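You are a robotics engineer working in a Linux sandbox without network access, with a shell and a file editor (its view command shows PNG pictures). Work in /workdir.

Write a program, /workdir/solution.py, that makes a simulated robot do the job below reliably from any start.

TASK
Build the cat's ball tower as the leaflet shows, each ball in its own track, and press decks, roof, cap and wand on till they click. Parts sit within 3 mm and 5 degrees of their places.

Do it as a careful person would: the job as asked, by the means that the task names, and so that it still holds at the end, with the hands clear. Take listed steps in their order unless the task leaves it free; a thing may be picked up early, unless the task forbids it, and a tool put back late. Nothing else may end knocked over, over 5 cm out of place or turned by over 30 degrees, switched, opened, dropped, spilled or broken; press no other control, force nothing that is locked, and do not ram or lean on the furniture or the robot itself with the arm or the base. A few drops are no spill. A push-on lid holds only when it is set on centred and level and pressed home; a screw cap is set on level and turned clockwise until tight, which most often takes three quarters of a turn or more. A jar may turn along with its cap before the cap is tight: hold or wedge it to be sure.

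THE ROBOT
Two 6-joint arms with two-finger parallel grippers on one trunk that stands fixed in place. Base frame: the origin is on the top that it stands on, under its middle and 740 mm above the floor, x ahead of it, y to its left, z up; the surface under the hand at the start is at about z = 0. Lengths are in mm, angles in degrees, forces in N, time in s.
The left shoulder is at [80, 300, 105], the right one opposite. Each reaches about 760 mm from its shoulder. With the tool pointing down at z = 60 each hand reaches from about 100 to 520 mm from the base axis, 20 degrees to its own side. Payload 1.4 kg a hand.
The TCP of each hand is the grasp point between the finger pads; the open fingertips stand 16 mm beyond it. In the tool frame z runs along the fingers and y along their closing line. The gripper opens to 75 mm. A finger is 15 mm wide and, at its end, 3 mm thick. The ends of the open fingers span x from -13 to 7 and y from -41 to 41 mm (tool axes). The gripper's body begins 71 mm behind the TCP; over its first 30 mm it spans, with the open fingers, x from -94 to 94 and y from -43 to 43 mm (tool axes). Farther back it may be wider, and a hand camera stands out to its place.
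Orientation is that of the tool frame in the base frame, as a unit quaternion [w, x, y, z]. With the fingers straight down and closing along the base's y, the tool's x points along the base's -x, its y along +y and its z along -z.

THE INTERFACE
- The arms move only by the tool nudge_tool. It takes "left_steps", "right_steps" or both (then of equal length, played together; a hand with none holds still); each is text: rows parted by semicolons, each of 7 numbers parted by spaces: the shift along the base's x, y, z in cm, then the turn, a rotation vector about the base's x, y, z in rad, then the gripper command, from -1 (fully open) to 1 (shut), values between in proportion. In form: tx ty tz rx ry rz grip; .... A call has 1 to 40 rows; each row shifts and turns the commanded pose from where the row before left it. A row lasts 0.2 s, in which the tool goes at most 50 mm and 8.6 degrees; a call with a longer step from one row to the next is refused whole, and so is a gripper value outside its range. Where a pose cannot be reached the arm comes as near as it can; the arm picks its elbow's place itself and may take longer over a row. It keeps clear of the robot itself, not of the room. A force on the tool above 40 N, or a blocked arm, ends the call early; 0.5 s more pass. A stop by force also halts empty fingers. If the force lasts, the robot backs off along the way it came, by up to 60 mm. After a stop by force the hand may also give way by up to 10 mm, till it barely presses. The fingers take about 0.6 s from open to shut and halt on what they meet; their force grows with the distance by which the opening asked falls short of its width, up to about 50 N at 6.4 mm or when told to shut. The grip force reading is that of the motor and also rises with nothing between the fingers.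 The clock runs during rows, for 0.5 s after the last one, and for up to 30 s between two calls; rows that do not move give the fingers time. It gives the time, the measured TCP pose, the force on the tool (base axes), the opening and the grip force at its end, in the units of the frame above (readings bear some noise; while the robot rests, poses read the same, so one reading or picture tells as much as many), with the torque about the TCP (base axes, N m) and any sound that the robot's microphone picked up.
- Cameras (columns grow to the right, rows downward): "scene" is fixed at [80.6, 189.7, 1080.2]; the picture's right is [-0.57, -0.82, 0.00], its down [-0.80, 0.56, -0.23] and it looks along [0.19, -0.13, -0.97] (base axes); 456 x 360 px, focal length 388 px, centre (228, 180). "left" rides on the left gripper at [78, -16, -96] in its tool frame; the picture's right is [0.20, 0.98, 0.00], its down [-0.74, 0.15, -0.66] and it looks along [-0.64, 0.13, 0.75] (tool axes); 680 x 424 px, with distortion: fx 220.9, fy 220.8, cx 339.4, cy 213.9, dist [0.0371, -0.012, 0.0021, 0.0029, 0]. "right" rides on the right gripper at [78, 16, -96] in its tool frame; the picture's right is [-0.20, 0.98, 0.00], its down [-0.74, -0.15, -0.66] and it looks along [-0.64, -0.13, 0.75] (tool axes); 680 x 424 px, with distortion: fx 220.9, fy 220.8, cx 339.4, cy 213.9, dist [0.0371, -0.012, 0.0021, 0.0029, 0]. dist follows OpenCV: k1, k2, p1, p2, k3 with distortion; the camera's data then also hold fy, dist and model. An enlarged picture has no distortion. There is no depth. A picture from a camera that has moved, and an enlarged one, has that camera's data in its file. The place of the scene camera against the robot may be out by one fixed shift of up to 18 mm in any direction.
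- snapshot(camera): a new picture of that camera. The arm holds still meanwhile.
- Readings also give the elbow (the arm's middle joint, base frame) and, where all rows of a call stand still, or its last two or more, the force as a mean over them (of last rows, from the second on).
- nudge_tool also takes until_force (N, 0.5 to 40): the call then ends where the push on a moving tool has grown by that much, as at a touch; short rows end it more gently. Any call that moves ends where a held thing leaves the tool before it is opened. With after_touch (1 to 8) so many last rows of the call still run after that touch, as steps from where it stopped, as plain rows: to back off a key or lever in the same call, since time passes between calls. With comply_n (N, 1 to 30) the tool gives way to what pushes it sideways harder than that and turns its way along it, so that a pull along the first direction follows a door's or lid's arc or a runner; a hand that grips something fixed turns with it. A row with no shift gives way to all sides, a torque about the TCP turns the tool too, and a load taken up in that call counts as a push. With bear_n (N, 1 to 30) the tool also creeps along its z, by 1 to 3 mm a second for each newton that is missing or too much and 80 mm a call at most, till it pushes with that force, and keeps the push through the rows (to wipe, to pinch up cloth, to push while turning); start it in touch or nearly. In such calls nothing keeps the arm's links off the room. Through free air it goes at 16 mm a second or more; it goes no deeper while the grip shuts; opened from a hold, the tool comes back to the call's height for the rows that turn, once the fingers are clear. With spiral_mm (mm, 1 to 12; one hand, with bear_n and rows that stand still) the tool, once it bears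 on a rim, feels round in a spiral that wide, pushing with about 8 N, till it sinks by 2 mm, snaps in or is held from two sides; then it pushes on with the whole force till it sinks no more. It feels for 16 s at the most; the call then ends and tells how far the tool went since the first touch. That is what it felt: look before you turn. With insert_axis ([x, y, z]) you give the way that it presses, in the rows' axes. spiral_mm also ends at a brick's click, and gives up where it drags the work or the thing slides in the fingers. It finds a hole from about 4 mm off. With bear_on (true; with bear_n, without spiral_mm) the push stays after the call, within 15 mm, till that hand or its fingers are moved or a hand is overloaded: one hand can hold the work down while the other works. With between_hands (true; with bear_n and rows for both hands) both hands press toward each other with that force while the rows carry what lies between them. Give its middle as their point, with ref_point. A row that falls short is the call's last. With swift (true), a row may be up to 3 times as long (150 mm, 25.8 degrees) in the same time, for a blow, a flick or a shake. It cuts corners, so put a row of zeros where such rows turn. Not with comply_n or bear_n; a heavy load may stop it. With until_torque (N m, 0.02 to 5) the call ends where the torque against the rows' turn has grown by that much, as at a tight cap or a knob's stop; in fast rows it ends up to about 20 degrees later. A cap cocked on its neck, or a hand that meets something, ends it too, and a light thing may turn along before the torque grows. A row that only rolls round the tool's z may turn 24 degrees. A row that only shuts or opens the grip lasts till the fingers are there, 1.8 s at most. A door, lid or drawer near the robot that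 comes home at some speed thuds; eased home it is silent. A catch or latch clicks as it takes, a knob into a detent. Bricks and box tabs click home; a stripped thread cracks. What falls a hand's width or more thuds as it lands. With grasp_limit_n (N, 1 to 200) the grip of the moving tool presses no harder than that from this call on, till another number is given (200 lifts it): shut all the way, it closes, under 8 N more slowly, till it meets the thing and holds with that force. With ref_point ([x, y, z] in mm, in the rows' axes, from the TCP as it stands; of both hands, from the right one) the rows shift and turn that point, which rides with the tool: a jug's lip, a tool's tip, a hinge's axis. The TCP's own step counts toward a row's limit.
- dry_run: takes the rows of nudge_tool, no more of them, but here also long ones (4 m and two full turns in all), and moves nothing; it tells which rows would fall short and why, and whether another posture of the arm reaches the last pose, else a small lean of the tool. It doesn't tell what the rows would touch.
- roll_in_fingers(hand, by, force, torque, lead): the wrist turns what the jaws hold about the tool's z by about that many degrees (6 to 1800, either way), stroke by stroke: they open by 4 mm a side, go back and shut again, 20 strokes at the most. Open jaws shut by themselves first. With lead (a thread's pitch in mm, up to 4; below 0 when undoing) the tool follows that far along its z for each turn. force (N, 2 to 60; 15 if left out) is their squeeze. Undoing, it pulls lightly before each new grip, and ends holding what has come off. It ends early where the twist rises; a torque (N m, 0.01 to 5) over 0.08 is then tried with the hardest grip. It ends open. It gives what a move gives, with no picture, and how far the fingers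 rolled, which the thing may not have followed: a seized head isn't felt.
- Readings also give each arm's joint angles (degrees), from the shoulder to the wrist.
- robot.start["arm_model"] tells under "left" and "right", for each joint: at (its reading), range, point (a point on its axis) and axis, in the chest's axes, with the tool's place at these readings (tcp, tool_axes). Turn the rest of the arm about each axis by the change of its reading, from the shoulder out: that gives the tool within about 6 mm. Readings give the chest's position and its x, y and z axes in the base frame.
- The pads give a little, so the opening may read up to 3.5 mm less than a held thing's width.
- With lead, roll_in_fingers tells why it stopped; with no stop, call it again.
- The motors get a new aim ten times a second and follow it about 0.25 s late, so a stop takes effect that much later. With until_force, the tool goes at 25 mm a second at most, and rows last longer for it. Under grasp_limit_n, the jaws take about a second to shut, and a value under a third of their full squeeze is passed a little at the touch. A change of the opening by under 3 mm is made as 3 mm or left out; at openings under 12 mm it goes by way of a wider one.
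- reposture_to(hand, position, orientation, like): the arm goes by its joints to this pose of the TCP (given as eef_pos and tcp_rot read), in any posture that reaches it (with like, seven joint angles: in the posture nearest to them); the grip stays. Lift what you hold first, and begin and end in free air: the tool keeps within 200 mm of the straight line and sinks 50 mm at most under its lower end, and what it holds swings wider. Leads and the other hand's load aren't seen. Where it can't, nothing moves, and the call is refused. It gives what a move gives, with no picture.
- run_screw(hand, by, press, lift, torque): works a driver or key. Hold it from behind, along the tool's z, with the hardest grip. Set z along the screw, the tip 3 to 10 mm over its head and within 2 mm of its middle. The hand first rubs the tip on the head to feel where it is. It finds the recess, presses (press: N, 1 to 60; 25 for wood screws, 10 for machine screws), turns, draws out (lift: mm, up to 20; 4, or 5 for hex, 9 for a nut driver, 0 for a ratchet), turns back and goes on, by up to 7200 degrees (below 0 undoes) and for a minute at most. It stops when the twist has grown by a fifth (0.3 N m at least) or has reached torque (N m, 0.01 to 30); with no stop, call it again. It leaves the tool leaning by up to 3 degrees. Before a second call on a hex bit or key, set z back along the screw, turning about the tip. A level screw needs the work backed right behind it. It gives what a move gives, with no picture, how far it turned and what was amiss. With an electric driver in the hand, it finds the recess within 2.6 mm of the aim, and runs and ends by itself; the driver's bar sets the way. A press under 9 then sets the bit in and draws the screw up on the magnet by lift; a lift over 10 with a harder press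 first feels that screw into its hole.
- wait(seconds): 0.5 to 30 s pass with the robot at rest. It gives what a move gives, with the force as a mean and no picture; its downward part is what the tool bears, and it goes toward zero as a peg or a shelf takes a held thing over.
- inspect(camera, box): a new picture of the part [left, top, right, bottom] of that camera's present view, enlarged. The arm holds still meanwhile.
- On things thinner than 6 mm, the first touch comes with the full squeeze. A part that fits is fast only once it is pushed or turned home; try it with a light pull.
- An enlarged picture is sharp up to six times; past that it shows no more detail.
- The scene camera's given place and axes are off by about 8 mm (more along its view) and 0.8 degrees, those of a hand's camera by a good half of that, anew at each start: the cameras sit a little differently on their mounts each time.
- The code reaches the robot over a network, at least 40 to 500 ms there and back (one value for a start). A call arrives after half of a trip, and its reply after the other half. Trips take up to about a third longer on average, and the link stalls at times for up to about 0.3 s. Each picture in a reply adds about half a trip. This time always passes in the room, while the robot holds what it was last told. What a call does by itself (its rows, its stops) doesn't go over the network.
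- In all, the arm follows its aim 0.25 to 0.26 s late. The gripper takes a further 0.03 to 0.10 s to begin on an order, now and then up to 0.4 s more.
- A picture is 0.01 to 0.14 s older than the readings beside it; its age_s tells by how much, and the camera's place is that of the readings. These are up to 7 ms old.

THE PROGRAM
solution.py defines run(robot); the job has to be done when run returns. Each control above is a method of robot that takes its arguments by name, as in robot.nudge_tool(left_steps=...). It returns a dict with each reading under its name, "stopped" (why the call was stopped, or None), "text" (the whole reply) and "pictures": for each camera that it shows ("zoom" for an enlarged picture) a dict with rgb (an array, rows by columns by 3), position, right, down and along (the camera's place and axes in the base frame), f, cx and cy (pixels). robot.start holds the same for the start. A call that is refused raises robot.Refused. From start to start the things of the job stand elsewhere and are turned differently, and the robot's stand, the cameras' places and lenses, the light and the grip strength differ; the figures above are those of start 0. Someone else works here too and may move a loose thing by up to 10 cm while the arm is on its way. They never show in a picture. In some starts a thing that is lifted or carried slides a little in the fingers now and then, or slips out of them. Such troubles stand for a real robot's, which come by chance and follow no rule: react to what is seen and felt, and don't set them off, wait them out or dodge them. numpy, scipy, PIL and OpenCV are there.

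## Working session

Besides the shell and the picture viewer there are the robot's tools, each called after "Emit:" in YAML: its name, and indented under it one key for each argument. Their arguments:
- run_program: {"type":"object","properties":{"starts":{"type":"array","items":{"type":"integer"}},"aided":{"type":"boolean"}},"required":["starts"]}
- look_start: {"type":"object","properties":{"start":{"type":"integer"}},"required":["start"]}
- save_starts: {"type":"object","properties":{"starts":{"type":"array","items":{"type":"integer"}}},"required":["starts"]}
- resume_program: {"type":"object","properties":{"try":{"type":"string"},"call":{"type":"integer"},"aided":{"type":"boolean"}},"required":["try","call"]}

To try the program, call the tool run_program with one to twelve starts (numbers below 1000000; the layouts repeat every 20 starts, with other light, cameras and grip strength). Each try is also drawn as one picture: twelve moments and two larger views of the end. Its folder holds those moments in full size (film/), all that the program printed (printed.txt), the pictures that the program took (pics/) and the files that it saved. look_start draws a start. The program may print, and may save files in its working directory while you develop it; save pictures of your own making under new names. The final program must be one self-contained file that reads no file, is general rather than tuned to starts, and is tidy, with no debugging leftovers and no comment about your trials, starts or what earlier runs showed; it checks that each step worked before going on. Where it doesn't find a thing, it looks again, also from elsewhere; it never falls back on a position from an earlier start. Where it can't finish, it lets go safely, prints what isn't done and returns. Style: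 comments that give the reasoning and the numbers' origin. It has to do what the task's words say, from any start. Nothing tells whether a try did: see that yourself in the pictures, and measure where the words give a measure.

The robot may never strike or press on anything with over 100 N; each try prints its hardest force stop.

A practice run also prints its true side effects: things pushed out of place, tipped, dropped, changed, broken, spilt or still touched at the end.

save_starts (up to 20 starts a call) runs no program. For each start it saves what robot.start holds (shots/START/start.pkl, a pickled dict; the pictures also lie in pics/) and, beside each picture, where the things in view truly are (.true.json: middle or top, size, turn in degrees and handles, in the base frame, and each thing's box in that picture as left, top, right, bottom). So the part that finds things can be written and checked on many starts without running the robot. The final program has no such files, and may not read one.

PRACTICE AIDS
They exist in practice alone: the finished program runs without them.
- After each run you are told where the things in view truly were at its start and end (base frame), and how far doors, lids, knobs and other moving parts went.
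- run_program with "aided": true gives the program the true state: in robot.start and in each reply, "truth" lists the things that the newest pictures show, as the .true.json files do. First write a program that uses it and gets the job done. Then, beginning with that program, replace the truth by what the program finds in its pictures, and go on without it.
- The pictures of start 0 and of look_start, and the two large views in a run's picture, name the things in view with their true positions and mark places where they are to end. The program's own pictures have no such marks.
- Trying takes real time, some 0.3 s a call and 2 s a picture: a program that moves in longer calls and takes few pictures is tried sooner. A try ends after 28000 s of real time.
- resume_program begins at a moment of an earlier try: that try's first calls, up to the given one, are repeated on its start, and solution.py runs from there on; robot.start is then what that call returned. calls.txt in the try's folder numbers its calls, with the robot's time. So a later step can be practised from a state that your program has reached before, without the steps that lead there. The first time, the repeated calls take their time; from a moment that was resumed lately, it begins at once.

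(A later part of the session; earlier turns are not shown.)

```bash
cd /workdir; cat dev/src/4_table.py; cat dev/src/9_dbg.py; cat dev/summ.py; cat dev/build.py
```

```text
# ---------------------------------------------------------------- the table

# Shares of a model's edges that a picture bears out: true fits reach 0.7 to 1, chance ones about 0.5.
PROOF = 0.68                          # for a thing that is sought
LIKELY = 0.55                         # for one that is where it was expected
GLIMPSE = 0.45                        # for one that is held, and so partly hidden
# The open fingers hide all but a gap of 24 degrees of what lies far off, so lookouts are that far apart.
LOOKOUTS = (10, 34, -14, 58, -38)


def around(part, fit, margin):
    """Points that frame a part with a margin, to aim a picture."""
    rings = [(part.radius + margin, part.bottom - margin), (part.radius + margin, part.top + margin)]
    return ring_points([rings], fit.p, fit.axis)


class Table:
    """What stands where, the ways of the hands between these things, and the search for them."""

    def __init__(self, robot):
        self.arms = [Arm(robot, 'left'), Arm(robot, 'right')]
        self.built = [FOOT]
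        self.places = {}              # where each loose part was last seen
        self.tower = None             # the point on the table under the tower's axis

    @property
    def top(self):
        return max(part.seat + part.top for part in self.built)

    @property
    def tower_solid(self):
        return Solid([section + [0, part.seat] for part in self.built for section in part.solid.sections])

    @property
    def storey(self):
        """The uppermost wide part, by which the tower is known from above."""
        return [part for part in self.built if part.is_wide][-1]

    def on_tower(self, p):
        return self.tower is not None and length((p - self.tower)[:2]) < FOOT.radius

    def other(self, arm):
        return self.arms[arm is self.arms[0]]

    # -- ways

    def obstacles(self, without=None):
        """Upright cylinders (x, y, radius, top) round the arms' bases and all that is known to stand about."""
        found = [(*arm.base[:2], 70, 135) for arm in self.arms]
        for part, fit in self.places.items():
            if part is not without:
                found += [(*fit.p[:2], *np.max(piece, 0) + [0, fit.p[2]]) for piece in part.hull]
        for part in self.built if self.tower is not None else []:
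            spread = part.track if part.is_ball else 0
            found += [(*self.tower[:2], *np.max(piece, 0) + [spread, part.seat]) for piece in part.hull]
        return np.array(found)

    @staticmethod
    def clearance(arm, p, R, obstacles, opening=75):
        points = p + hand_points(opening) @ R.T
        if arm.load:
            points = np.vstack([points, ring_points(arm.load.hull, p + R @ arm.hold.p, R @ arm.hold.axis)])
        beside = np.linalg.norm(points[:, None, :2] - obstacles[:, :2], axis=2) - obstacles[:, 2]
        above = points[:, 2:] - obstacles[:, 3]
        outside = np.hypot(np.maximum(beside, 0), np.maximum(above, 0))
        return (outside + np.minimum(np.maximum(beside, above), 0)).min()

    def travel(self, arm, p, R, toward=None):
        """Up, across and down; no higher than it takes to pass all things by 25 mm.

        The part that the hand goes toward is no obstacle to it.
        """
        end = arm.joints(p, R, give=30)
        obstacles = self.obstacles(toward)
        ways = []
        for z in max(arm.p[2], p[2]) + np.arange(0, 150, 20):
            stations = [arm.above(arm.p, arm.R, z), arm.above(p, R, z)]
            if any(q is None for q in stations) or (ways and ways[-1][0] > 25):
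                break
            ways.append((min(self.clearance(arm, *arm.pose(q), obstacles) for q in arm.route(*stations)), stations))
        room, stations = max(ways, key=lambda way: way[0], default=(0, []))
        if room < 5:
            raise Trouble(f'there is no clear way for the {arm.side} hand')
        arm.glide(stations + [end], 22 if arm.load else 35)

    def lookout(self, arm, inward):
        """From here the camera sees the table from 150 mm before the arm's base on."""
        azimuth = -inward if arm.side == 'left' else inward
        self.travel(arm, arm.base + 215 * heading(azimuth) + 165 * UP, stance(azimuth, 12))

    # -- loose parts

    def scan(self, arm, wide, part):
        """Checks each likely place in a wide picture by an enlarged one."""
        for guess in spot(wide, part, part.rest):
            if self.on_tower(guess.p) or arm.distance(guess.p) > 600:
                continue
            view = arm.look(around(part, guess, 25))
            fit = fit_part(view, part, guess, 10, 0.06)
            DBG.say('scan', arm.side, part.name, guess.p, guess.share, '->', fit.p, slant(fit.axis), fit.share, DBG.true(part), DBG.save(view, part.name, guess))  #DBG
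            if fit.share > PROOF and abs(fit.p[2] - part.rest) < 30 and slant(fit.axis) < 15:
                self.places[part] = Fit(view.on_plane(view.project(fit.p), part.rest)[0], UP)
                return

    def search(self, parts):
        """Looks from one lookout after the other till the tower and the parts are found."""
        for inward, arm in ((inward, arm) for inward in LOOKOUTS for arm in self.arms):
            missing = [part for part in parts if part not in self.places]
            if self.tower is not None and not missing:
                return
            try:
                self.lookout(arm, inward)
            except Trouble:
                continue
            arm.measure_mount()
            wide = arm.look()
            DBG.save(wide, 'scan')  #DBG
            if self.tower is None:
                self.spot_tower(arm, wide)
            for part in missing:
                self.scan(arm, arm.place_camera(wide), part)

    def see_part(self, arm, part, slack, margin):
        """Renews a part's place from close by. If it stands on its tray, it levels the arm's readings."""
        guess = self.places[part]
        view = arm.look(around(part, guess, margin))
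        fit = fit_part(view, part, guess, slack, 0.06 if part.is_wide else 0.03, close=[guess] if slack < 5 else [])
        DBG.say('see', arm.side, part.name, fit.p, fit.p - guess.p, slant(fit.axis), fit.share, DBG.true(part), DBG.save(view, part.name, guess))  #DBG
        if fit.share < LIKELY:
            if not self.on_tower(guess.p):
                del self.places[part]
            raise Trouble(f'the {part.name} is not where it was')
        self.places[part] = fit if self.on_tower(fit.p) else arm.level_by(fit, part.rest, upright=part.is_wide)
        return arm.place_camera(view)

    # -- the tower

    def fit_tower(self, view, guess, slack, others=()):
        """Fits all that is built; the Fit's point is the one on the table."""
        solid, storey = self.tower_solid, self.storey
        rough = fit_part(view, storey, guess.raised(storey.seat), slack, 0.06, others).raised(-storey.seat)
        best = max((fit_edges(view, solid, start, others=others) for start in (guess, rough)), key=share)
        # Its many rings can match their neighbours' edges: a second start each way gets out of that.
        starts = [Fit(best.p + step, best.axis) for step in 2.5 * np.vstack([np.eye(3), -np.eye(3)])]
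        return max([best] + [fit_edges(view, solid, start, others=others) for start in starts], key=share)

    def tower_for(self, arm):
        return arm.tower or Fit(self.tower, UP)

    def finds_tower(self, arm, guess, slack=15):
        """Looks for the tower near a guess; if it is there, notes its place and levels the arm's readings."""
        view = arm.look(ring_points([[(FOOT.radius + slack, 0), (60, self.top + slack)]], guess.p, UP))
        fit = self.fit_tower(view, guess, slack, [(arm.load.solid, arm.carried)] if arm.load else [])
        DBG.say('tower', arm.side, fit.p - guess.p, slant(fit.axis), fit.share, DBG.true(FOOT), DBG.save(view, 'tower', guess, len(self.built)))  #DBG
        if fit.share < LIKELY or slant(fit.axis) > 10:
            return False
        arm.tower = arm.level_by(fit, 0)
        self.tower = arm.tower.p
        return True

    def see_tower(self, arm, slack=15):
        if not self.finds_tower(arm, self.tower_for(arm), slack):
            raise Trouble('the tower is not where it was')

    def spot_tower(self, arm, wide):
        """Looks for the tower anywhere in a wide picture."""
        self.other(arm).tower = None
        guesses = spot(wide, self.storey, self.storey.seat)
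        return any(self.finds_tower(arm, guess.raised(-self.storey.seat)) for guess in guesses)

    def post(self, arm):
        """Sets a hand where its camera sees the tower's top from the side, under its own fingers."""
        aside = 0
        for _ in range(5):
            tower = self.tower_for(arm)
            azimuth = arm.bearing(tower.p) + aside
            reach = max(arm.distance(tower.p) - 170, 170)
            self.travel(arm, arm.base + reach * heading(azimuth) + (self.top + 115) * UP, stance(azimuth, 45))
            arm.measure_mount()
            if not aside and self.finds_tower(arm, tower):
                return
            aside = 0 if self.spot_tower(arm, arm.look()) else 24 if aside <= 0 else -24
        raise Trouble('the tower is nowhere to be seen')
import pickle, os
np.set_printoptions(precision=1, suppress=True, linewidth=200)
class DBG:
    log=[]; n=0; f=None; on=True
    @staticmethod
    def say(*a):
        if DBG.f is None: DBG.f=open('log.txt','w')
        print(*[round(float(x),2) if isinstance(x,(float,np.floating)) else x for x in a],file=DBG.f,flush=True)
    @staticmethod
    def edges(view,px,good): view.marks=getattr(view,'marks',[])+[(px,good)]
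    @staticmethod
    def save(view,tag,*data):
        if not DBG.on: return
        os.makedirs('v',exist_ok=True); DBG.n+=1
        im=np.ascontiguousarray(view.picture['rgb'][...,::-1]).copy()
        for px,good in getattr(view,'marks',[])[1::2]:
            for q,g in zip(px,good): cv2.circle(im,tuple(int(v) for v in np.round(q)),1,(0,255,255) if g else (0,0,255),-1) if not g else im.__setitem__((int(round(q[1])),int(round(q[0]))),(0,255,255))
        cv2.putText(im,f'{DBG.n} {tag}',(5,15),0,.5,(255,255,255),3); cv2.putText(im,f'{DBG.n} {tag}',(5,15),0,.5,(0,0,0),1)
        cv2.imwrite(f'v/{DBG.n:03d}.jpg',im,[1,92])
        pic={k:v for k,v in view.picture.items() if k!='rgb'}; pic['png']=cv2.imencode('.jpg',view.picture['rgb'],[1,98,cv2.IMWRITE_JPEG_SAMPLING_FACTOR,cv2.IMWRITE_JPEG_SAMPLING_FACTOR_444])[1]
        pickle.dump((tag,pic,view.gains,view.eye,view.axes,[(d.p,d.axis) if isinstance(d,Fit) else d for d in data]),open(f'v/{DBG.n:03d}.pkl','wb'))
        return f'[v{DBG.n}]'
    @staticmethod
    def call(arm,rows,kw):
        r=arm.reading; h=arm.side
        extra=[l for l in r['text'].split('\n') if not any(l.startswith(k) for k in ('clock','left_','right_','chest','left joints allow','right joints allow'))]
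        DBG.log.append(dict(side=h,t=r['clock'],aim_p=arm.aim_p.copy(),aim_R=arm.aim_R.copy(),p=arm.read_p,R=arm.read_R,q=arm.q,F=r[h+'_contact_force'],M=r[h+'_wrist_torque'],n=len(rows)))
        DBG.say('     .',r['clock'],h[0],len(rows),arm.p,'e',arm.read_p-arm.aim_p,np.degrees(rotvec(arm.read_R@arm.aim_R.T)),'F',np.array(r[h+'_contact_force']),'w',arm.width,r['stopped'] or '',*extra)
    T={}
    @staticmethod
    def truth(reply):
        for t in reply.get('truth') or []:
            if t['name']!='track ball': DBG.T[t['name']]=t
        DBG.T['balls']=[t['centre'] for t in reply.get('truth') or [] if t['name']=='track ball']
    @staticmethod
    def true(part):
        if part.is_ball: return DBG.T.get('balls') or ''
        k={'foot':'ball tower foot','roof':'tower roof','cap':'vented cap','wand':'teaser wand'}.get(part.name,part.name); t=DBG.T.get(k)
        return f"TRUE {t['centre'][:2]} {t['foot_top_z'][0]} tilt {t['tilt']}" if t else ''
    @staticmethod
    def end(): pickle.dump(DBG.log,open('calls.pkl','wb'))
    calls=0
    @staticmethod
    def mark(job):
        allp=[FOOT]+STEPS
        st=dict(n=len(job.built),tower=job.tower,places={allp.index(k):(v.p,v.axis) for k,v in job.places.items()},
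            arms=[{k:(getattr(a,k) if k!='tower' else a.tower and (a.tower.p,a.tower.axis)) for k in 'lean shift sag mount mount_known grip read_R read_p q width aim aim_p aim_R gains tower'.split()} for a in job.arms])
        pickle.dump(st,open(f'state{len(job.built)}.pkl','wb')); DBG.say('MARK',len(job.built),'after call',DBG.calls)
    @staticmethod
    def restore(job,st):
        allp=[FOOT]+STEPS
        job.built=allp[:st['n']]; job.tower=st['tower']; job.places={allp[k]:Fit(*v) for k,v in st['places'].items()}
        for a,d in zip(job.arms,st['arms']):
            for k,v in d.items(): setattr(a,k,v if k!='tower' else v and Fit(*v))
class Counted:
    def __init__(s,r,start=None): s.r=r; s.Refused=r.Refused; s.start=start or r.start
    def __getattr__(s,k):
        f=getattr(s.r,k)
        def g(**kw):
            DBG.calls+=1; return f(**kw)
        return g
_run=run
def run(robot):
    import time,traceback; t0=time.time()
    try: _run(Counted(robot))
    except Exception: DBG.say(traceback.format_exc()); raise
    finally: DBG.end(); DBG.say('END real',time.time()-t0,'cpu',time.process_time())
import sys,glob,re,os
for d in sorted(glob.glob(f'/workdir/runs/{sys.argv[1]}_start*'),key=lambda d:int(d.split('start')[1])):
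    L=open(d+'/log.txt').read().split('\n')
    t=[l.split()[1] for l in L if l.startswith('     .')]
    snaps=' '.join(l.split()[1][0]+re.search(r' (\d+) \[',l).group(1) for l in L if l.startswith('SNAP'))
    ng=[];
    for l in L:
        if l.startswith('====='): ng.append(0)
        if l.startswith('gauge'): ng[-1]+=1
    print(os.path.basename(d),'t',t[-1],'pics',len(glob.glob(d+'/v/*.jpg')),'snaps',snaps,'gauges',ng,[l[:30] for l in L if l.startswith('END')])
    part=''
    for k,l in enumerate(L):
        if l.startswith('====='): part=l[6:]
        if l.startswith('TROUBLE') or 'Error' in l or re.search('heard: (?!snap)',l): print('    ',k+1,part,':',l[:60] if l.startswith('TROUBLE') else l[-110:], l[60:200] if l.startswith('TROUBLE') else '')
import sys,glob,re
mode=sys.argv[1] if len(sys.argv)>1 else 'dev'
files=sorted(glob.glob('/workdir/dev/src/[0-8]*.py'))
text='\n\n'.join(open(f).read().rstrip('\n')+'\n' for f in files)
if mode=='final': text=''.join(l for l in text.splitlines(True) if not l.rstrip().endswith('#DBG'))
else:
    text+='\n\n'+open('/workdir/dev/src/9_dbg.py').read()
    if mode!='dev': text+='\n\n'+open(mode).read()
open('/workdir/solution.py','w').write(text); compile(text,'solution.py','exec')
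```

```bash
cd /workdir; cat dev/src/5_job.py
```

```text
# ---------------------------------------------------------------- the job

TRANSIT = 35                          # room over the tower on the way in: height errors, sag and friction
FIRST_HOVER, HOVER = 14, 5            # room over the mouth while a part is lined up
DEEP = np.array([-20.0, 0, -38])      # well inside the fingers' triangle, 19 mm clear of the gripper's body
# Push fits take up to about 25 N, and the arm's give and friction use up a quarter of what is asked.
PRESSES = range(16, 41, 4)
ATTEMPTS = 6


def holding(part, fit, R):
    """Pose of the hand that holds a part; R are its axes for a part that stands upright."""
    R = frame(fit.axis) @ R
    return fit.raised(part.hold).p - R @ part.pad, R


def upright_at(arm, place, R):
    """Pose of the hand, turned the least from R, that has its load upright at a place."""
    R = turn(swing(R @ arm.hold.axis, UP)) @ R
    return place - R @ arm.hold.p, R


class Job(Table):

    def __init__(self, robot):
        super().__init__(robot)
        self.presses = 0              # how often the present step's part was pressed with the full force

    @property
    def to_do(self):
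        return STEPS[len(self.built) - 1:]

    @property
    def clicked(self):
        return any(arm.clicked for arm in self.arms)

    def seat(self, arm, part):
        """Where a part ends; a ball goes in the stretch of its track that is nearest to the arm."""
        tower = self.tower_for(arm).p
        aside = part.track * heading(arm.bearing(tower)) if part.is_ball else ZERO
        return Fit(at_height(tower - aside, part.seat), UP)

    # -- taking and leaving

    def choose_arm(self, part):
        """The nearer arm that can do it, with the least tilt of its hand that reaches over the tower."""
        source = Fit(self.places[part].p, UP)
        # The wand may lean on its way in: with less tilt, its hand's camera keeps the cap in view.
        highest = part.lead + (FIRST_HOVER if part is WAND else TRANSIT)
        push = 36 if part.clicks and part is not WAND else 8
        for arm in sorted(self.arms, key=lambda arm: arm.distance(source.p)):
            goal = self.seat(arm, part)
            for arm.tilt in range(part.tilt, 73, 2):
                there, here = stance(arm.bearing(goal.p), arm.tilt), stance(arm.bearing(source.p), arm.tilt)
                if (all(arm.reaches(*holding(part, goal.raised(z), there), 8) for z in (0, highest))
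                        and all(arm.reaches(*holding(part, source.raised(z), here)) for z in (0, 38))
                        and arm.can_push(*holding(part, goal, there), goal.p, push)):
                    return arm
        raise Trouble(f'no arm reaches both the {part.name} and the tower')

    def choose_grasp(self, arm, part, opening, rim):
        """The hand's axes for the grasp: as near to the arm's own plane as the room round it allows."""
        place = self.places[part]
        obstacles = np.vstack([self.obstacles(part)] + [(*p[:2], 3, 13) for p in rim])
        options = []
        for offset in range(-90, 91, 10):
            R = stance(arm.bearing(place.p) + offset, arm.tilt)
            if all(arm.reaches(*holding(part, place.raised(z), R)) for z in (0, 38)):
                room = self.clearance(arm, *holding(part, place, R), obstacles, opening)
                options.append((min(room, 12) - 0.04 * abs(offset), room, R))
        for _, room, R in sorted(options, key=lambda option: -option[0])[:8]:
            DBG.say('grasp', part.name, 'tilt', arm.tilt, 'azimuth', np.degrees(np.arctan2(R[1, 2], R[0, 2])) - arm.bearing(place.p), 'room', room, len(rim))  #DBG
            if room > -2 and arm.is_free_to(arm.joints(*holding(part, place, R))):
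                return R
        raise Trouble(f'there is no room to grasp the {part.name}')

    def grasp(self, arm, part):
        # The first look is from at most 430 mm out, which keeps the hand off the things behind the trays.
        place = self.places[part].p
        azimuth, z = arm.bearing(place), max(place[2] + part.top + 50, 115)
        self.travel(arm, arm.base + min(arm.distance(place), 430) * heading(azimuth) + z * UP, stance(azimuth, part.tilt))
        view = self.see_part(arm, part, 15, 40)
        opening = min(part.width + (18 if part is CAP else 26), 75)
        R = self.choose_grasp(arm, part, opening, tray_rim(view, self.places[part].p))

        def over(height):
            return holding(part, self.places[part].raised(height), R)
        self.travel(arm, *over(65), toward=part)
        self.see_part(arm, part, 10, 20)
        # From 38 mm up the fingertips are still clear of the part, or wide on both sides of it.
        for _ in range(3):
            arm.approach(*over(38))
            self.see_part(arm, part, 4, 12)
            if length(arm.p - over(38)[0]) < 3.5:
                break
        if opening < 75:
            arm.set_fingers(opening)
        for allowed in (2, 5):
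            arm.approach(*over(0))
            if length(arm.p - over(0)[0]) < allowed:
                break
        else:
            raise Trouble(f'the hand does not get down round the {part.name}')
        arm.set_fingers(0, grasp_limit_n=part.squeeze)
        arm.load, arm.carried = part, self.places.pop(part)
        # Shutting, the fingers draw the part into their middle.
        arm.hold.p[1] = -part.hold * arm.hold.axis[1]
        arm.source = arm.carried.p, arm.R, arm.lean, arm.shift
        if not arm.has_load():
            raise Trouble(f'the fingers missed the {part.name}')

    def see_load(self, arm):
        """Checks that the part is still held, and measures how."""
        part, guess = arm.load, arm.carried
        if not arm.has_load():
            raise Trouble(f'the {part.name} slipped out')
        view = arm.look(around(part, guess, 15))
        fit = fit_part(view, part, guess, 5, 0.08, close=arm.shifted_holds())
        if fit.share > GLIMPSE:
            arm.carried = fit
        DBG.say('load', part.name, (fit.p - guess.p) @ arm.R, np.degrees(swing(guess.axis, fit.axis)) @ arm.R, 'pad', arm.hold.p + part.hold * arm.hold.axis, fit.share, DBG.true(part), DBG.save(view, 'held ' + part.name, guess, arm.p, arm.R))  #DBG

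    def unload(self, arm):
        """Notes that the part has left the hand. Over the tower, it is taken to be in its seat till it is seen."""
        if self.on_tower(arm.carried.p):
            self.places[arm.load] = self.seat(arm, arm.load)
        arm.load = None

    def let_go(self, arm):
        """Opens, rises clear of the part, and opens fully."""
        part = arm.load
        self.unload(arm)
        # In a track there is little room beside a ball.
        arm.set_fingers(75 if part is WAND else part.width + (16 if part.is_ball else 25))
        away = 45 * UP - (45 * arm.R[:, 2] if part is WAND else ZERO)
        arm.glide([arm.joints(arm.p + away, arm.R, give=21)], 15)
        if arm.grip > -1:
            arm.set_fingers(75)

    # -- balls

    def lay_ball(self, arm, part):
        R = stance(arm.bearing(self.tower), arm.tilt)

        def over(height):
            arm.hold.axis = UP @ R
            return upright_at(arm, self.seat(arm, part).raised(height).p, R)
        self.travel(arm, *over(60))
        self.see_tower(arm)
        arm.approach(*over(28))
        self.see_load(arm)
        self.see_tower(arm, 4)
        arm.approach(*over(12))
        arm.approach(*over(0))
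        DBG.say('ball at', arm.carried.p - self.seat(arm, part).p)  #DBG
        self.let_go(arm)

    def in_track(self, arm, part):
        """Does this hand's camera show the ball lying in its track? It may have rolled along."""
        guess = self.tower_for(arm)
        view = arm.look(ring_points([[(part.track + 45, part.seat + z) for z in (-25, 40)]], guess.p, UP))
        tower = self.fit_tower(view, guess, 12)
        for guess in spot(view, part, part.seat + tower.p[2]):
            fit = fit_part(view, part, guess, 5, 0, [(self.tower_solid, tower)])
            # A ball's size tells its distance only to some per cent, so the track's level is used for that.
            middle = view.on_plane(view.project(fit.p), tower.p[2] + part.seat + (tower.p - fit.p)[:2] @ tower.axis[:2])[0]
            off_track = length(((middle - tower.p) @ frame(tower.axis))[:2]) - part.track
            DBG.say('track', arm.side, part.name, off_track, length(middle - fit.p) / length(middle - view.eye), fit.share, tower.share, DBG.true(part), DBG.save(view, 'track', tower, len(self.built)))  #DBG
            if min(fit.share, tower.share) < GLIMPSE:
                continue
            if abs(off_track) < 7 and length(middle - fit.p) < 0.07 * length(middle - view.eye):
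                return True
            if self.on_tower(fit.p):
                self.places[part] = fit
        return False

    # -- measuring a part against its seat

    def sight(self, arm, part, guess, slack, close=()):
        """One camera's measure of a part against the tower; the guess is in that arm's readings.

        Gives the part as seen, and its offset: its underside and axis in the tower's frame,
        counted from its seat.
        """
        room = 15 if part.is_wide else 35
        tower = self.tower_for(arm)
        view = arm.look(np.vstack([around(part, guess, room), around(part, tower.raised(part.seat - 40), room)]))
        tower = self.fit_tower(view, tower, 6, [(part.solid, guess)])
        fit = fit_part(view, part, guess, slack, 0.06, [(self.tower_solid, tower)], [guess, *close])
        tower = fit_edges(view, self.tower_solid, tower, others=[(part.solid, fit)])
        axes = frame(tower.axis)
        offset = Fit((fit.p - tower.p) @ axes - part.seat * UP, fit.axis @ axes, min(fit.share, tower.share))
        DBG.say('   sight', arm.side, part.name, offset.p, np.degrees(swing(UP, offset.axis))[:2], fit.share, tower.share, 'surprise', fit.p - guess.p, DBG.true(part), DBG.true(FOOT), DBG.save(view, 'sight', guess, tower, len(self.built)))  #DBG
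        if tower.share > GLIMPSE:
            arm.tower = tower
        return fit, offset

    def watch(self, arm, slack):
        """The offset of this hand's load as the other hand sees it."""
        watcher = self.other(arm)
        ours, theirs = self.tower_for(arm), self.tower_for(watcher)
        across = frame(theirs.axis) @ frame(ours.axis).T
        guess = Fit(theirs.p + across @ (arm.carried.p - ours.p), across @ arm.carried.axis)
        return self.sight(watcher, arm.load, guess, slack)[1]

    def cross_bearing(self, arm, ours, theirs):
        """Joins two offsets: left and right by the hand's own camera, all but depth by the watcher's."""
        across = heading(arm.bearing(self.tower) + 90)
        line = unit(self.tower + arm.load.seat * UP - self.other(arm).eye)
        trusted = np.eye(3) - np.outer(line, line)
        gain = np.linalg.solve(np.outer(across, across) + trusted + 0.03 * np.eye(3), trusted)
        DBG.say('   fused', ours.p + gain @ (theirs.p - ours.p))  #DBG
        return Fit(ours.p + gain @ (theirs.p - ours.p), unit(ours.axis + gain @ (theirs.axis - ours.axis)), ours.share)

    def gauge(self, arm, slack=6):
        """The offset of the carried part.

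        A wide part hides the tower from its own hand's camera, so the other hand watches it. Pot
        and cap are seen best by their own hand. Under the long wand that camera sees too little
        of the tower for more than left and right, which is just what the watcher judges worst.
        """
        part, offsets = arm.load, []
        if not arm.has_load():
            raise Trouble(f'the {part.name} slipped out')
        if not part.is_wide:
            fit, offset = self.sight(arm, part, arm.carried, slack, arm.shifted_holds())
            offsets += [offset] * bool(offset.share > GLIMPSE)
            if fit.share > GLIMPSE:
                arm.carried = fit
        if part is WAND or not offsets:
            offset = self.watch(arm, slack)
            offsets += [offset] * bool(offset.share > GLIMPSE)
        if not offsets:
            raise Trouble(f'the {part.name} cannot be made out over the tower')
        offset = self.cross_bearing(arm, *offsets) if len(offsets) == 2 else offsets[0]
        axis = turn(swing(offset.axis, UP)) @ arm.carried.axis
        arm.tower = Fit(arm.carried.p - frame(axis) @ (offset.p + part.seat * UP), axis)
        return offset

    def is_engaged(self, arm):
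        """Does the held part reach into the one below?"""
        part = arm.load
        if part.is_ball or length(arm.carried.p - self.seat(arm, part).p) > 30:
            return False
        offset = self.gauge(arm)
        return offset.p[2] < part.lead - 3 and length(offset.p[:2]) < 4

    def is_seated(self, arm, part):
        """The task allows 3 mm and 5 degrees. A part that lies elsewhere on the tower is noted."""
        fit, offset = self.sight(arm, part, self.tower_for(arm).raised(part.seat), 12)
        if offset.share < LIKELY:
            return False
        self.places[part] = fit
        return abs(offset.p[2]) < 2.5 and length(offset.p[:2]) < 3 and slant(offset.axis) < 5

    # -- fitting

    @staticmethod
    def corrected(arm, offset, wanted):
        """Pose of the hand that brings the load upright, from the gauged to the wanted offset."""
        righting = turn(swing(offset.axis, UP))
        underside = arm.carried.p
        moved = underside + frame(arm.tower.axis) @ (wanted - offset.p)
        return moved + righting @ (arm.p - underside), righting @ arm.R

    def line_up(self, arm, part):
        """Hovers the part over its mouth, so placed that a dip takes it through the middle.

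        Chamfers catch a wide part from 2 mm off, the others from 1 to 2 mm. The hand repeats to
        about 0.8 mm, so the demand is eased a little with each round.
        """
        tolerance = 1.2 if part.is_wide else 0.7
        for count in range(9):
            offset = self.gauge(arm, 6 if count else 15)
            gap = offset.p[2] - part.lead
            miss = length((offset.p + max(gap, 0) * arm.drift_of_dip())[:2])
            DBG.say('gauge', part.name, 'gap', gap, 'miss', miss, 'slant', slant(offset.axis))  #DBG
            if gap < HOVER + 4 and miss < tolerance * (1 + 0.15 * count) and slant(offset.axis) < 1.5 + 0.3 * count:
                return offset
            height = HOVER if count and miss < 8 else FIRST_HOVER
            arm.approach(*self.corrected(arm, offset, (part.lead + height) * UP - height * arm.drift_of_dip()))
        raise Trouble(f'the {part.name} cannot be lined up')

    def insert(self, arm, part):
        """Brings the part over the tower and lowers it into its mouth."""
        goal = self.seat(arm, part)
        self.travel(arm, *upright_at(arm, goal.raised(part.lead + TRANSIT).p, stance(arm.bearing(goal.p), arm.tilt)))
        self.see_load(arm)
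        if part in (POT, CAP):
            self.see_tower(arm)
        offset = self.line_up(arm, part)
        seated = self.corrected(arm, offset, ZERO)
        arm.dip(offset.p[2] - part.lead + 4)
        arm.glide([arm.joints(*seated)], 4)
        if not (self.clicked or self.is_engaged(arm)):
            raise Trouble(f'the {part.name} caught on the rim')

    def press(self, arm, forces):
        """Presses harder step by step, till there is a click or the robot stops the arm."""
        rest, point = arm.q, arm.carried.raised(arm.load.hold).p
        try:
            for force in forces:
                if not self.clicked:
                    arm.bear_down(rest, point, force)
                    if arm.clicked: DBG.say('SNAP', arm.load.name, force, arm.force)  #DBG
        except Trouble:
            if not arm.has_load():
                raise
        arm.run(arm.ramp(arm.aim, arm.q - arm.sag, 15))

    def take_deeper(self, arm):
        """Takes the wand anew, now that it stands in its hole. Only the soft fingertips keep it
        from swinging on the way, but through them the press would overload the wrist."""
        wand = arm.carried
        self.unload(arm)
        arm.set_fingers(75)
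        for tilt in range(32, 61, 4):
            R = stance(arm.bearing(wand.p), tilt)
            p = wand.raised(WAND.hold).p - R @ DEEP
            if arm.reaches(p + 25 * UP, R) and arm.can_push(p, R, wand.p, 36):
                break
        arm.glide([arm.joints(p, R)], 12)
        for _ in range(4):
            self.see_tower(arm, 8)
            wand, offset = self.sight(arm, WAND, arm.tower.raised(WAND.seat), 4)
            if offset.share < LIKELY or offset.p[2] > 6:
                raise Trouble('the wand does not stand in its hole')
            p = wand.raised(WAND.hold).p - R @ DEEP
            if length(arm.p - p) < 6 and abs((arm.p - p) @ R[:, 1]) < 1.5:
                break
            arm.approach(p, R)
        arm.set_fingers(0)
        arm.load, arm.carried = WAND, wand
        del self.places[WAND]

    def set_on(self, arm, part):
        if not self.is_engaged(arm):
            self.insert(arm, part)
        # The pot only has to slide down to its floor, and the wand far enough to stand by itself.
        if part in (POT, WAND) and (arm.carried.p - arm.tower.p) @ arm.tower.axis > part.seat + 2:
            self.press(arm, [8])
        if part is WAND and not self.clicked:
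            self.take_deeper(arm)
        if part.clicks:
            self.press(arm, PRESSES)
            self.presses += 1
        self.let_go(arm)

    # -- the steps

    def is_done(self, part, cameras):
        """A part that sits right but stays silent under three full presses is left as it is."""
        if not any((self.in_track if part.is_ball else self.is_seated)(arm, part) for arm in cameras):
            return False
        return not part.clicks or self.clicked or self.presses >= 3

    def attempt(self, part):
        """Goes on from wherever the part is: on the tower, on the table or in a hand."""
        if part in self.places and self.on_tower(self.places[part].p):
            for arm in self.arms:
                self.post(arm)
            del self.places[part]
            if self.is_done(part, self.arms):
                return
        arm = next((arm for arm in self.arms if arm.load), None)
        if arm is None:
            self.search([part])
            if self.tower is None or part not in self.places:
                raise Trouble(f'the {FOOT.name if self.tower is None else part.name} is nowhere to be seen')
            arm = self.choose_arm(part)
        DBG.say('=====', part.name, arm.side, arm.tilt)  #DBG
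        self.post(self.other(arm))
        if not arm.load:
            self.grasp(arm, part)
            if not self.is_engaged(arm):
                arm.rise(45)
                self.see_load(arm)
        (self.lay_ball if part.is_ball else self.set_on)(arm, part)
        if not self.is_done(part, [self.other(arm), arm]):
            raise Trouble(f'the {part.name} is not home')

    def recover(self):
        """Takes the working hand up and out of whatever it was doing."""
        for arm in self.arms:
            arm.tower = None
            if arm.load and (self.clicked or not arm.has_load()):
                self.unload(arm)
            if arm.load:
                arm.rise(30)
            elif arm.grip > -1:
                arm.set_fingers(arm.width + 20)
                arm.rise(45)
                arm.set_fingers(75)

    def step(self, part):
        self.presses = 0
        for arm in self.arms:
            arm.clicked = False
        for count in range(ATTEMPTS):
            try:
                if count:
                    self.recover()
                self.attempt(part)
            except Trouble as trouble:
                print(f'Trouble with the {part.name}: {trouble}.')
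                DBG.say('TROUBLE', trouble)  #DBG
                continue
            if part.clicks and not self.clicked:
                print(f'The {part.name} sits in its place, but no click was heard.')
            self.places.pop(part, None)
            self.built.append(part)
            return True
        return False

    def withdraw(self, arm):
        """Puts back what the hand still holds and takes it away from the tower."""
        if arm.load:
            place, R, arm.lean, arm.shift = arm.source
            self.travel(arm, *upright_at(arm, place + 45 * UP, R))
            for height in (15, 0):
                arm.approach(*upright_at(arm, place + height * UP, R))
            self.let_go(arm)
        self.lookout(arm, -14)

    def run(self):
        for arm in self.arms:
            arm.measure_mount()
        self.search(self.to_do)
        while self.to_do:
            DBG.mark(self)  #DBG
            if not self.step(self.to_do[0]):
                print('Not done:', ', '.join(part.name for part in self.to_do))
                break
        for arm in self.arms:
            for _ in range(2):
                try:
                    self.recover()
                    self.withdraw(arm)
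                    break
                except Trouble as trouble:
                    print(f'Trouble in taking the {arm.side} hand away: {trouble}.')


def run(robot):
    Job(robot).run()
```

```bash
cd /workdir; python3 dev/build.py dev; cp -r dev/src dev/src_v3; python3 -m pyflakes solution.py 2>&1 | head
```

```text
python3.13: No module named pyflakes
```

Emit:
run_program:
  starts: [4,5,9,15]
  aided: true

```text
start 4: the program ran to its end; ended at 598 s after 321 calls; force stops 0; side effects: none; picture: runs/019_start4/film.png
truly, at the start (base frame, mm): ball tower foot middle [367.0, 42.0, 30.0], turned -91.0 degrees; track ball middle [279.0, 369.0, 22.0], turned -88.0 degrees; track ball middle [281.0, 299.0, 22.0], turned -88.0 degrees; track ball middle [283.0, 229.0, 22.0], turned -88.0 degrees; catnip pot middle [286.0, -157.0, 28.0], turned -84.0 degrees; wide deck middle [434.0, 304.0, 33.0], turned -88.0 degrees; narrow deck middle [480.0, -202.0, 33.0], turned -84.0 degrees; tower roof middle [341.0, -280.0, 24.0], turned -84.0 degrees; vented cap middle [358.0, -149.0, 16.0], turned -84.0 degrees; teaser wand middle [545.0, -304.0, 59.0], turned -84.0 degrees; parts tray middle [389.0, 303.0, 7.0], turned -88.0 degrees; parts tray middle [416.0, -229.0, 9.0], turned -84.0 degrees; leaflet middle [664.0, 298.0, 133.0], turned -89.0 degrees; orange t-shirt middle [673.0, -41.0, 32.0], its own corners (two of the hem, then the upper outer ends) [[594.0, -45.0, 1.0], [666.0, -37.0, 1.0], [722.0, -139.0, 1.0], [618.0, 36.0, 1.0]], the middle of its top edge [757.0, -64.0, 5.0], 21% lying open
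truly, at the end (base frame, mm): ball tower foot middle [367.0, 42.0, 30.0], turned -91.0 degrees; track ball middle [298.0, 98.0, 24.0], turned -145.0 degrees; track ball middle [309.0, 88.0, 70.0], turned -127.0 degrees; track ball middle [321.0, 79.0, 116.0], turned -110.0 degrees; catnip pot middle [367.0, 43.0, 181.0], turned -65.0 degrees; wide deck middle [367.0, 42.0, 77.0], turned -130.0 degrees; narrow deck middle [367.0, 42.0, 123.0], turned -48.0 degrees; tower roof middle [367.0, 42.0, 160.0], turned -39.0 degrees; vented cap middle [367.0, 43.0, 210.0], turned -116.0 degrees; teaser wand middle [367.0, 43.0, 264.0], turned -36.0 degrees; parts tray middle [389.0, 303.0, 7.0], turned -88.0 degrees; parts tray middle [416.0, -229.0, 9.0], turned -84.0 degrees; leaflet middle [664.0, 298.0, 133.0], turned -89.0 degrees

start 5: the program ran to its end; ended at 528 s after 300 calls; force stops 0; side effects: none; picture: runs/019_start5/film.png
truly, at the start (base frame, mm): ball tower foot middle [326.0, 6.0, 30.0], turned -83.0 degrees; track ball middle [232.0, 340.0, 22.0], turned -90.0 degrees; track ball middle [232.0, 270.0, 22.0], turned -90.0 degrees; track ball middle [232.0, 200.0, 22.0], turned -90.0 degrees; wide deck middle [385.0, 270.0, 33.0], turned -90.0 degrees; narrow deck middle [403.0, -254.0, 33.0], turned -81.0 degrees; tower roof middle [269.0, -340.0, 24.0], turned -81.0 degrees; vented cap middle [278.0, -209.0, 16.0], turned -81.0 degrees; teaser wand middle [473.0, -352.0, 59.0], turned -81.0 degrees; parts tray middle [340.0, 270.0, 7.0], turned -90.0 degrees; parts tray middle [341.0, -285.0, 9.0], turned -81.0 degrees; leaflet middle [620.0, 284.0, 133.0], turned -90.0 degrees; orange t-shirt middle [623.0,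 -91.0, 32.0], its own corners (two of the hem, then the upper outer ends) [[544.0, -95.0, 1.0], [616.0, -87.0, 1.0], [672.0, -189.0, 1.0], [568.0, -14.0, 1.0]], the middle of its top edge [707.0, -114.0, 5.0], 21% lying open
truly, at the end (base frame, mm): ball tower foot middle [326.0, 6.0, 30.0], turned -83.0 degrees; track ball middle [267.0, 73.0, 24.0], turned -112.0 degrees; track ball middle [276.0, 61.0, 70.0], turned -88.0 degrees; track ball middle [287.0, 49.0, 116.0], turned -108.0 degrees; catnip pot middle [326.0, 6.0, 181.0], turned -12.0 degrees; wide deck middle [326.0, 6.0, 77.0], turned -133.0 degrees; narrow deck middle [326.0, 6.0, 123.0], turned -38.0 degrees; tower roof middle [326.0, 6.0, 160.0], turned 9.0 degrees; vented cap middle [326.0, 6.0, 210.0], turned -124.0 degrees; teaser wand middle [326.0, 6.0, 264.0], turned -23.0 degrees; parts tray middle [341.0, -285.0, 9.0], turned -81.0 degrees; parts tray middle [340.0, 270.0, 7.0], turned -90.0 degrees; leaflet middle [620.0, 284.0, 133.0], turned -90.0 degrees

start 9: the program ran to its end; ended at 571 s after 326 calls; force stops 0; side effects: none; picture: runs/019_start9/film.png
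truly, at the start (base frame, mm): ball tower foot middle [379.0, -87.0, 30.0], turned -85.0 degrees; track ball middle [282.0, 240.0, 22.0], turned -90.0 degrees; track ball middle [282.0, 170.0, 22.0], turned -90.0 degrees; track ball middle [282.0, 100.0, 22.0], turned -90.0 degrees; catnip pot middle [252.0, -318.0, 28.0], turned -78.0 degrees; wide deck middle [435.0, 170.0, 33.0], turned -90.0 degrees; narrow deck middle [450.0, -344.0, 33.0], turned -78.0 degrees; tower roof middle [319.0, -435.0, 24.0], turned -78.0 degrees; vented cap middle [323.0, -303.0, 16.0], turned -78.0 degrees; teaser wand middle [524.0, -439.0, 59.0], turned -78.0 degrees; parts tray middle [389.0, -377.0, 9.0], turned -78.0 degrees; parts tray middle [390.0, 170.0, 7.0], turned -90.0 degrees; leaflet middle [669.0, 212.0, 133.0], turned -92.0 degrees; orange t-shirt middle [673.0, -191.0, 32.0], its own corners (two of the hem, then the upper outer ends) [[594.0, -195.0, 1.0], [666.0, -187.0, 1.0], [722.0, -289.0, 1.0], [618.0, -114.0, 1.0]], the middle of its top edge [757.0, -214.0, 5.0], 21% lying open
truly, at the end (base frame, mm): ball tower foot middle [379.0, -87.0, 30.0], turned -85.0 degrees; track ball middle [318.0, -22.0, 24.0], turned -117.0 degrees; track ball middle [331.0, -36.0, 70.0], turned -112.0 degrees; track ball middle [339.0, -44.0, 116.0], turned -101.0 degrees; catnip pot middle [379.0, -86.0, 181.0], turned -28.0 degrees; wide deck middle [379.0, -87.0, 77.0], turned -122.0 degrees; narrow deck middle [379.0, -87.0, 123.0], turned -37.0 degrees; tower roof middle [379.0, -87.0, 160.0], turned -15.0 degrees; vented cap middle [379.0, -86.0, 210.0], turned 16.0 degrees; teaser wand middle [379.0, -86.0, 264.0], turned -28.0 degrees; parts tray middle [389.0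, -377.0, 9.0], turned -78.0 degrees; parts tray middle [390.0, 170.0, 7.0], turned -90.0 degrees; leaflet middle [669.0, 212.0, 133.0], turned -92.0 degrees
Trouble with the catnip pot: the catnip pot is not where it was.

start 15: the program ran to its end; ended at 605 s after 316 calls; force stops 0; side effects: none; picture: runs/019_start15/film.png
truly, at the start (base frame, mm): ball tower foot middle [326.0, 60.0, 30.0], turned -89.0 degrees; track ball middle [231.0, 406.0, 22.0], turned -90.0 degrees; track ball middle [232.0, 336.0, 22.0], turned -90.0 degrees; track ball middle [232.0, 266.0, 22.0], turned -90.0 degrees; catnip pot middle [211.0, -115.0, 28.0], turned -89.0 degrees; wide deck middle [385.0, 336.0, 33.0], turned -90.0 degrees; narrow deck middle [400.0, -178.0, 33.0], turned -89.0 degrees; tower roof middle [255.0, -243.0, 24.0], turned -89.0 degrees; vented cap middle [283.0, -115.0, 16.0], turned -89.0 degrees; teaser wand middle [455.0, -286.0, 59.0], turned -89.0 degrees; parts tray middle [340.0, 336.0, 7.0], turned -90.0 degrees; parts tray middle [334.0, -199.0, 9.0], turned -89.0 degrees; leaflet middle [623.0, 356.0, 133.0], turned -90.0 degrees; orange t-shirt middle [623.0, -41.0, 32.0], its own corners (two of the hem, then the upper outer ends) [[544.0, -45.0, 1.0], [616.0, -37.0, 1.0], [672.0, -139.0, 1.0], [568.0, 36.0, 1.0]], the middle of its top edge [707.0, -64.0, 5.0], 21% lying open
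truly, at the end (base frame, mm): ball tower foot middle [326.0, 60.0, 30.0], turned -89.0 degrees; track ball middle [259.0, 117.0, 24.0], turned -133.0 degrees; track ball middle [270.0, 108.0, 70.0], turned 176.0 degrees; track ball middle [282.0, 96.0, 116.0], turned -81.0 degrees; catnip pot middle [326.0, 61.0, 181.0], turned -92.0 degrees; wide deck middle [326.0, 60.0, 77.0], turned -141.0 degrees; narrow deck middle [326.0, 60.0, 123.0], turned -56.0 degrees; tower roof middle [326.0, 60.0, 160.0], turned -23.0 degrees; vented cap middle [326.0, 61.0, 210.0], turned -117.0 degrees; teaser wand middle [326.0, 61.0, 264.0], turned -41.0 degrees; parts tray middle [340.0, 336.0, 7.0], turned -90.0 degrees; parts tray middle [334.0, -199.0, 9.0], turned -89.0 degrees; leaflet middle [623.0, 356.0, 133.0], turned -90.0 degrees
```

```bash
cd /workdir; python3 dev/summ.py 019; cat runs/019_start9/printed.txt; grep -n -B6 -A12 TROUBLE runs/019_start9/log.txt | cut -c1-220
```

```text
019_start4 t 597.8 pics 138 snaps w28 n20 r24 c16 w20 gauges [0, 3, 0, 3, 0, 3, 3, 5, 6] ['END real 701.68 cpu 49.11']
019_start5 t 527.5 pics 123 snaps w24 n28 r24 c16 w24 gauges [0, 3, 0, 3, 0, 3, 4, 4, 3] ['END real 645.54 cpu 47.07']
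019_start9 t 570.5 pics 139 snaps w24 n24 r24 c20 w20 gauges [0, 3, 0, 3, 0, 3, 0, 4, 3, 8] ['END real 687.86 cpu 52.07']
     226 catnip pot right 29 : TROUBLE the catnip pot is not where it was 
019_start15 t 604.9 pics 135 snaps w24 n24 r24 c20 w24 gauges [0, 3, 0, 3, 0, 3, 3, 5, 9] ['END real 728.59 cpu 50.83']
Trouble with the catnip pot: the catnip pot is not where it was.
220-see right catnip pot [ 244.6 -314.8    3.6] [-14.7  -3.2  -0.4] 1.06 0.81 TRUE [252.0, -318.0] 4.0 tilt 0 [v82]
221-grasp catnip pot tilt 29 azimuth -40.0 room 19.25 146
222-     . 340.5 r 20 [ 241.3 -310.6  114.7] e [-1.8  1.7  0.2] [0.4 0.3 0.4] F [-1.  -1.5 -0.4] w 74.9 
223-see right catnip pot [ 247.1 -303.7    2.5] [ 2.5 11.2 -1.5] 2.53 0.83 TRUE [252.0, -318.0] 4.0 tilt 0 [v83]
224-     . 343.4 r 11 [ 246.1 -299.5   86.4] e [ 0.5  1.6 -1.1] [0.2 0.5 0.1] F [ 0.6  0.9 -0.7] w 74.9 
225-see right catnip pot [ 246.4 -300.1   -4.3] [-0.7  3.6 -8.3] 7.49 0.11 TRUE [329.0, -377.0] 4.0 tilt 0 [v84]
226:TROUBLE the catnip pot is not where it was
227-     . 348.6 l 22 [272.3 262.9 163.9] e [-1.8  0.2 -2. ] [-0.   0.6 -0. ] F [ 0.  -0.8  0.1] w 74.9 
228-     . 354.6 r 25 [ 273.2 -266.   164.8] e [ 1.8 -1.8 -1.2] [-0.3 -0.2 -0.6] F [-0.9  0.2 -1.6] w 74.9 
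229-scan right catnip pot [ 322.3 -368.5    4. ] 0.94 -> [ 322.1 -367.6    3.2] 1.77 0.74 TRUE [329.0, -377.0] 4.0 tilt 0 [v87]
230-===== catnip pot right 29
231-     . 360.1 l 22 [276.4  46.  292.1] e [-2.9  2.1 -3.9] [ 0.7  0.6 -0.6] F [ 0.   1.7 -1.7] w 74.9 
232-tower left [-1.3 -0.9  0.3] 0.16 0.86 TRUE [379.0, -87.0] 0.0 tilt 0 [v88]
233-     . 364.5 r 15 [ 319.5 -369.3  116.2] e [-1.6 -0.5 -0.4] [-0.4  0.5  0.2] F [-0.6 -0.2  0. ] w 74.9 
234-see right catnip pot [ 322.5 -373.6    5.8] [ 0.9 -6.2  1.8] 0.98 0.82 TRUE [329.0, -377.0] 4.0 tilt 0 [v89]
235-grasp catnip pot tilt 29 azimuth 0.0 room 24.23 0
236-     . 367.2 r 9 [ 318.1 -373.5  117.5] e [-0.1  0.5  1.9] [-0.   0.3  0.1] F [ 0.8 -0.6  1.2] w 74.9 
237-see right catnip pot [ 323.5 -375.7    4.6] [ 1.  -2.2  0.6] 0.37 0.84 TRUE [329.0, -377.0] 4.0 tilt 0 [v90]
238-     . 370.1 r 11 [ 318.6 -374.9   88.3] e [-0.8  1.3 -0.4] [0.3 0.3 0.1] F [ 0.8 -0.7  0.3] w 74.9 
```

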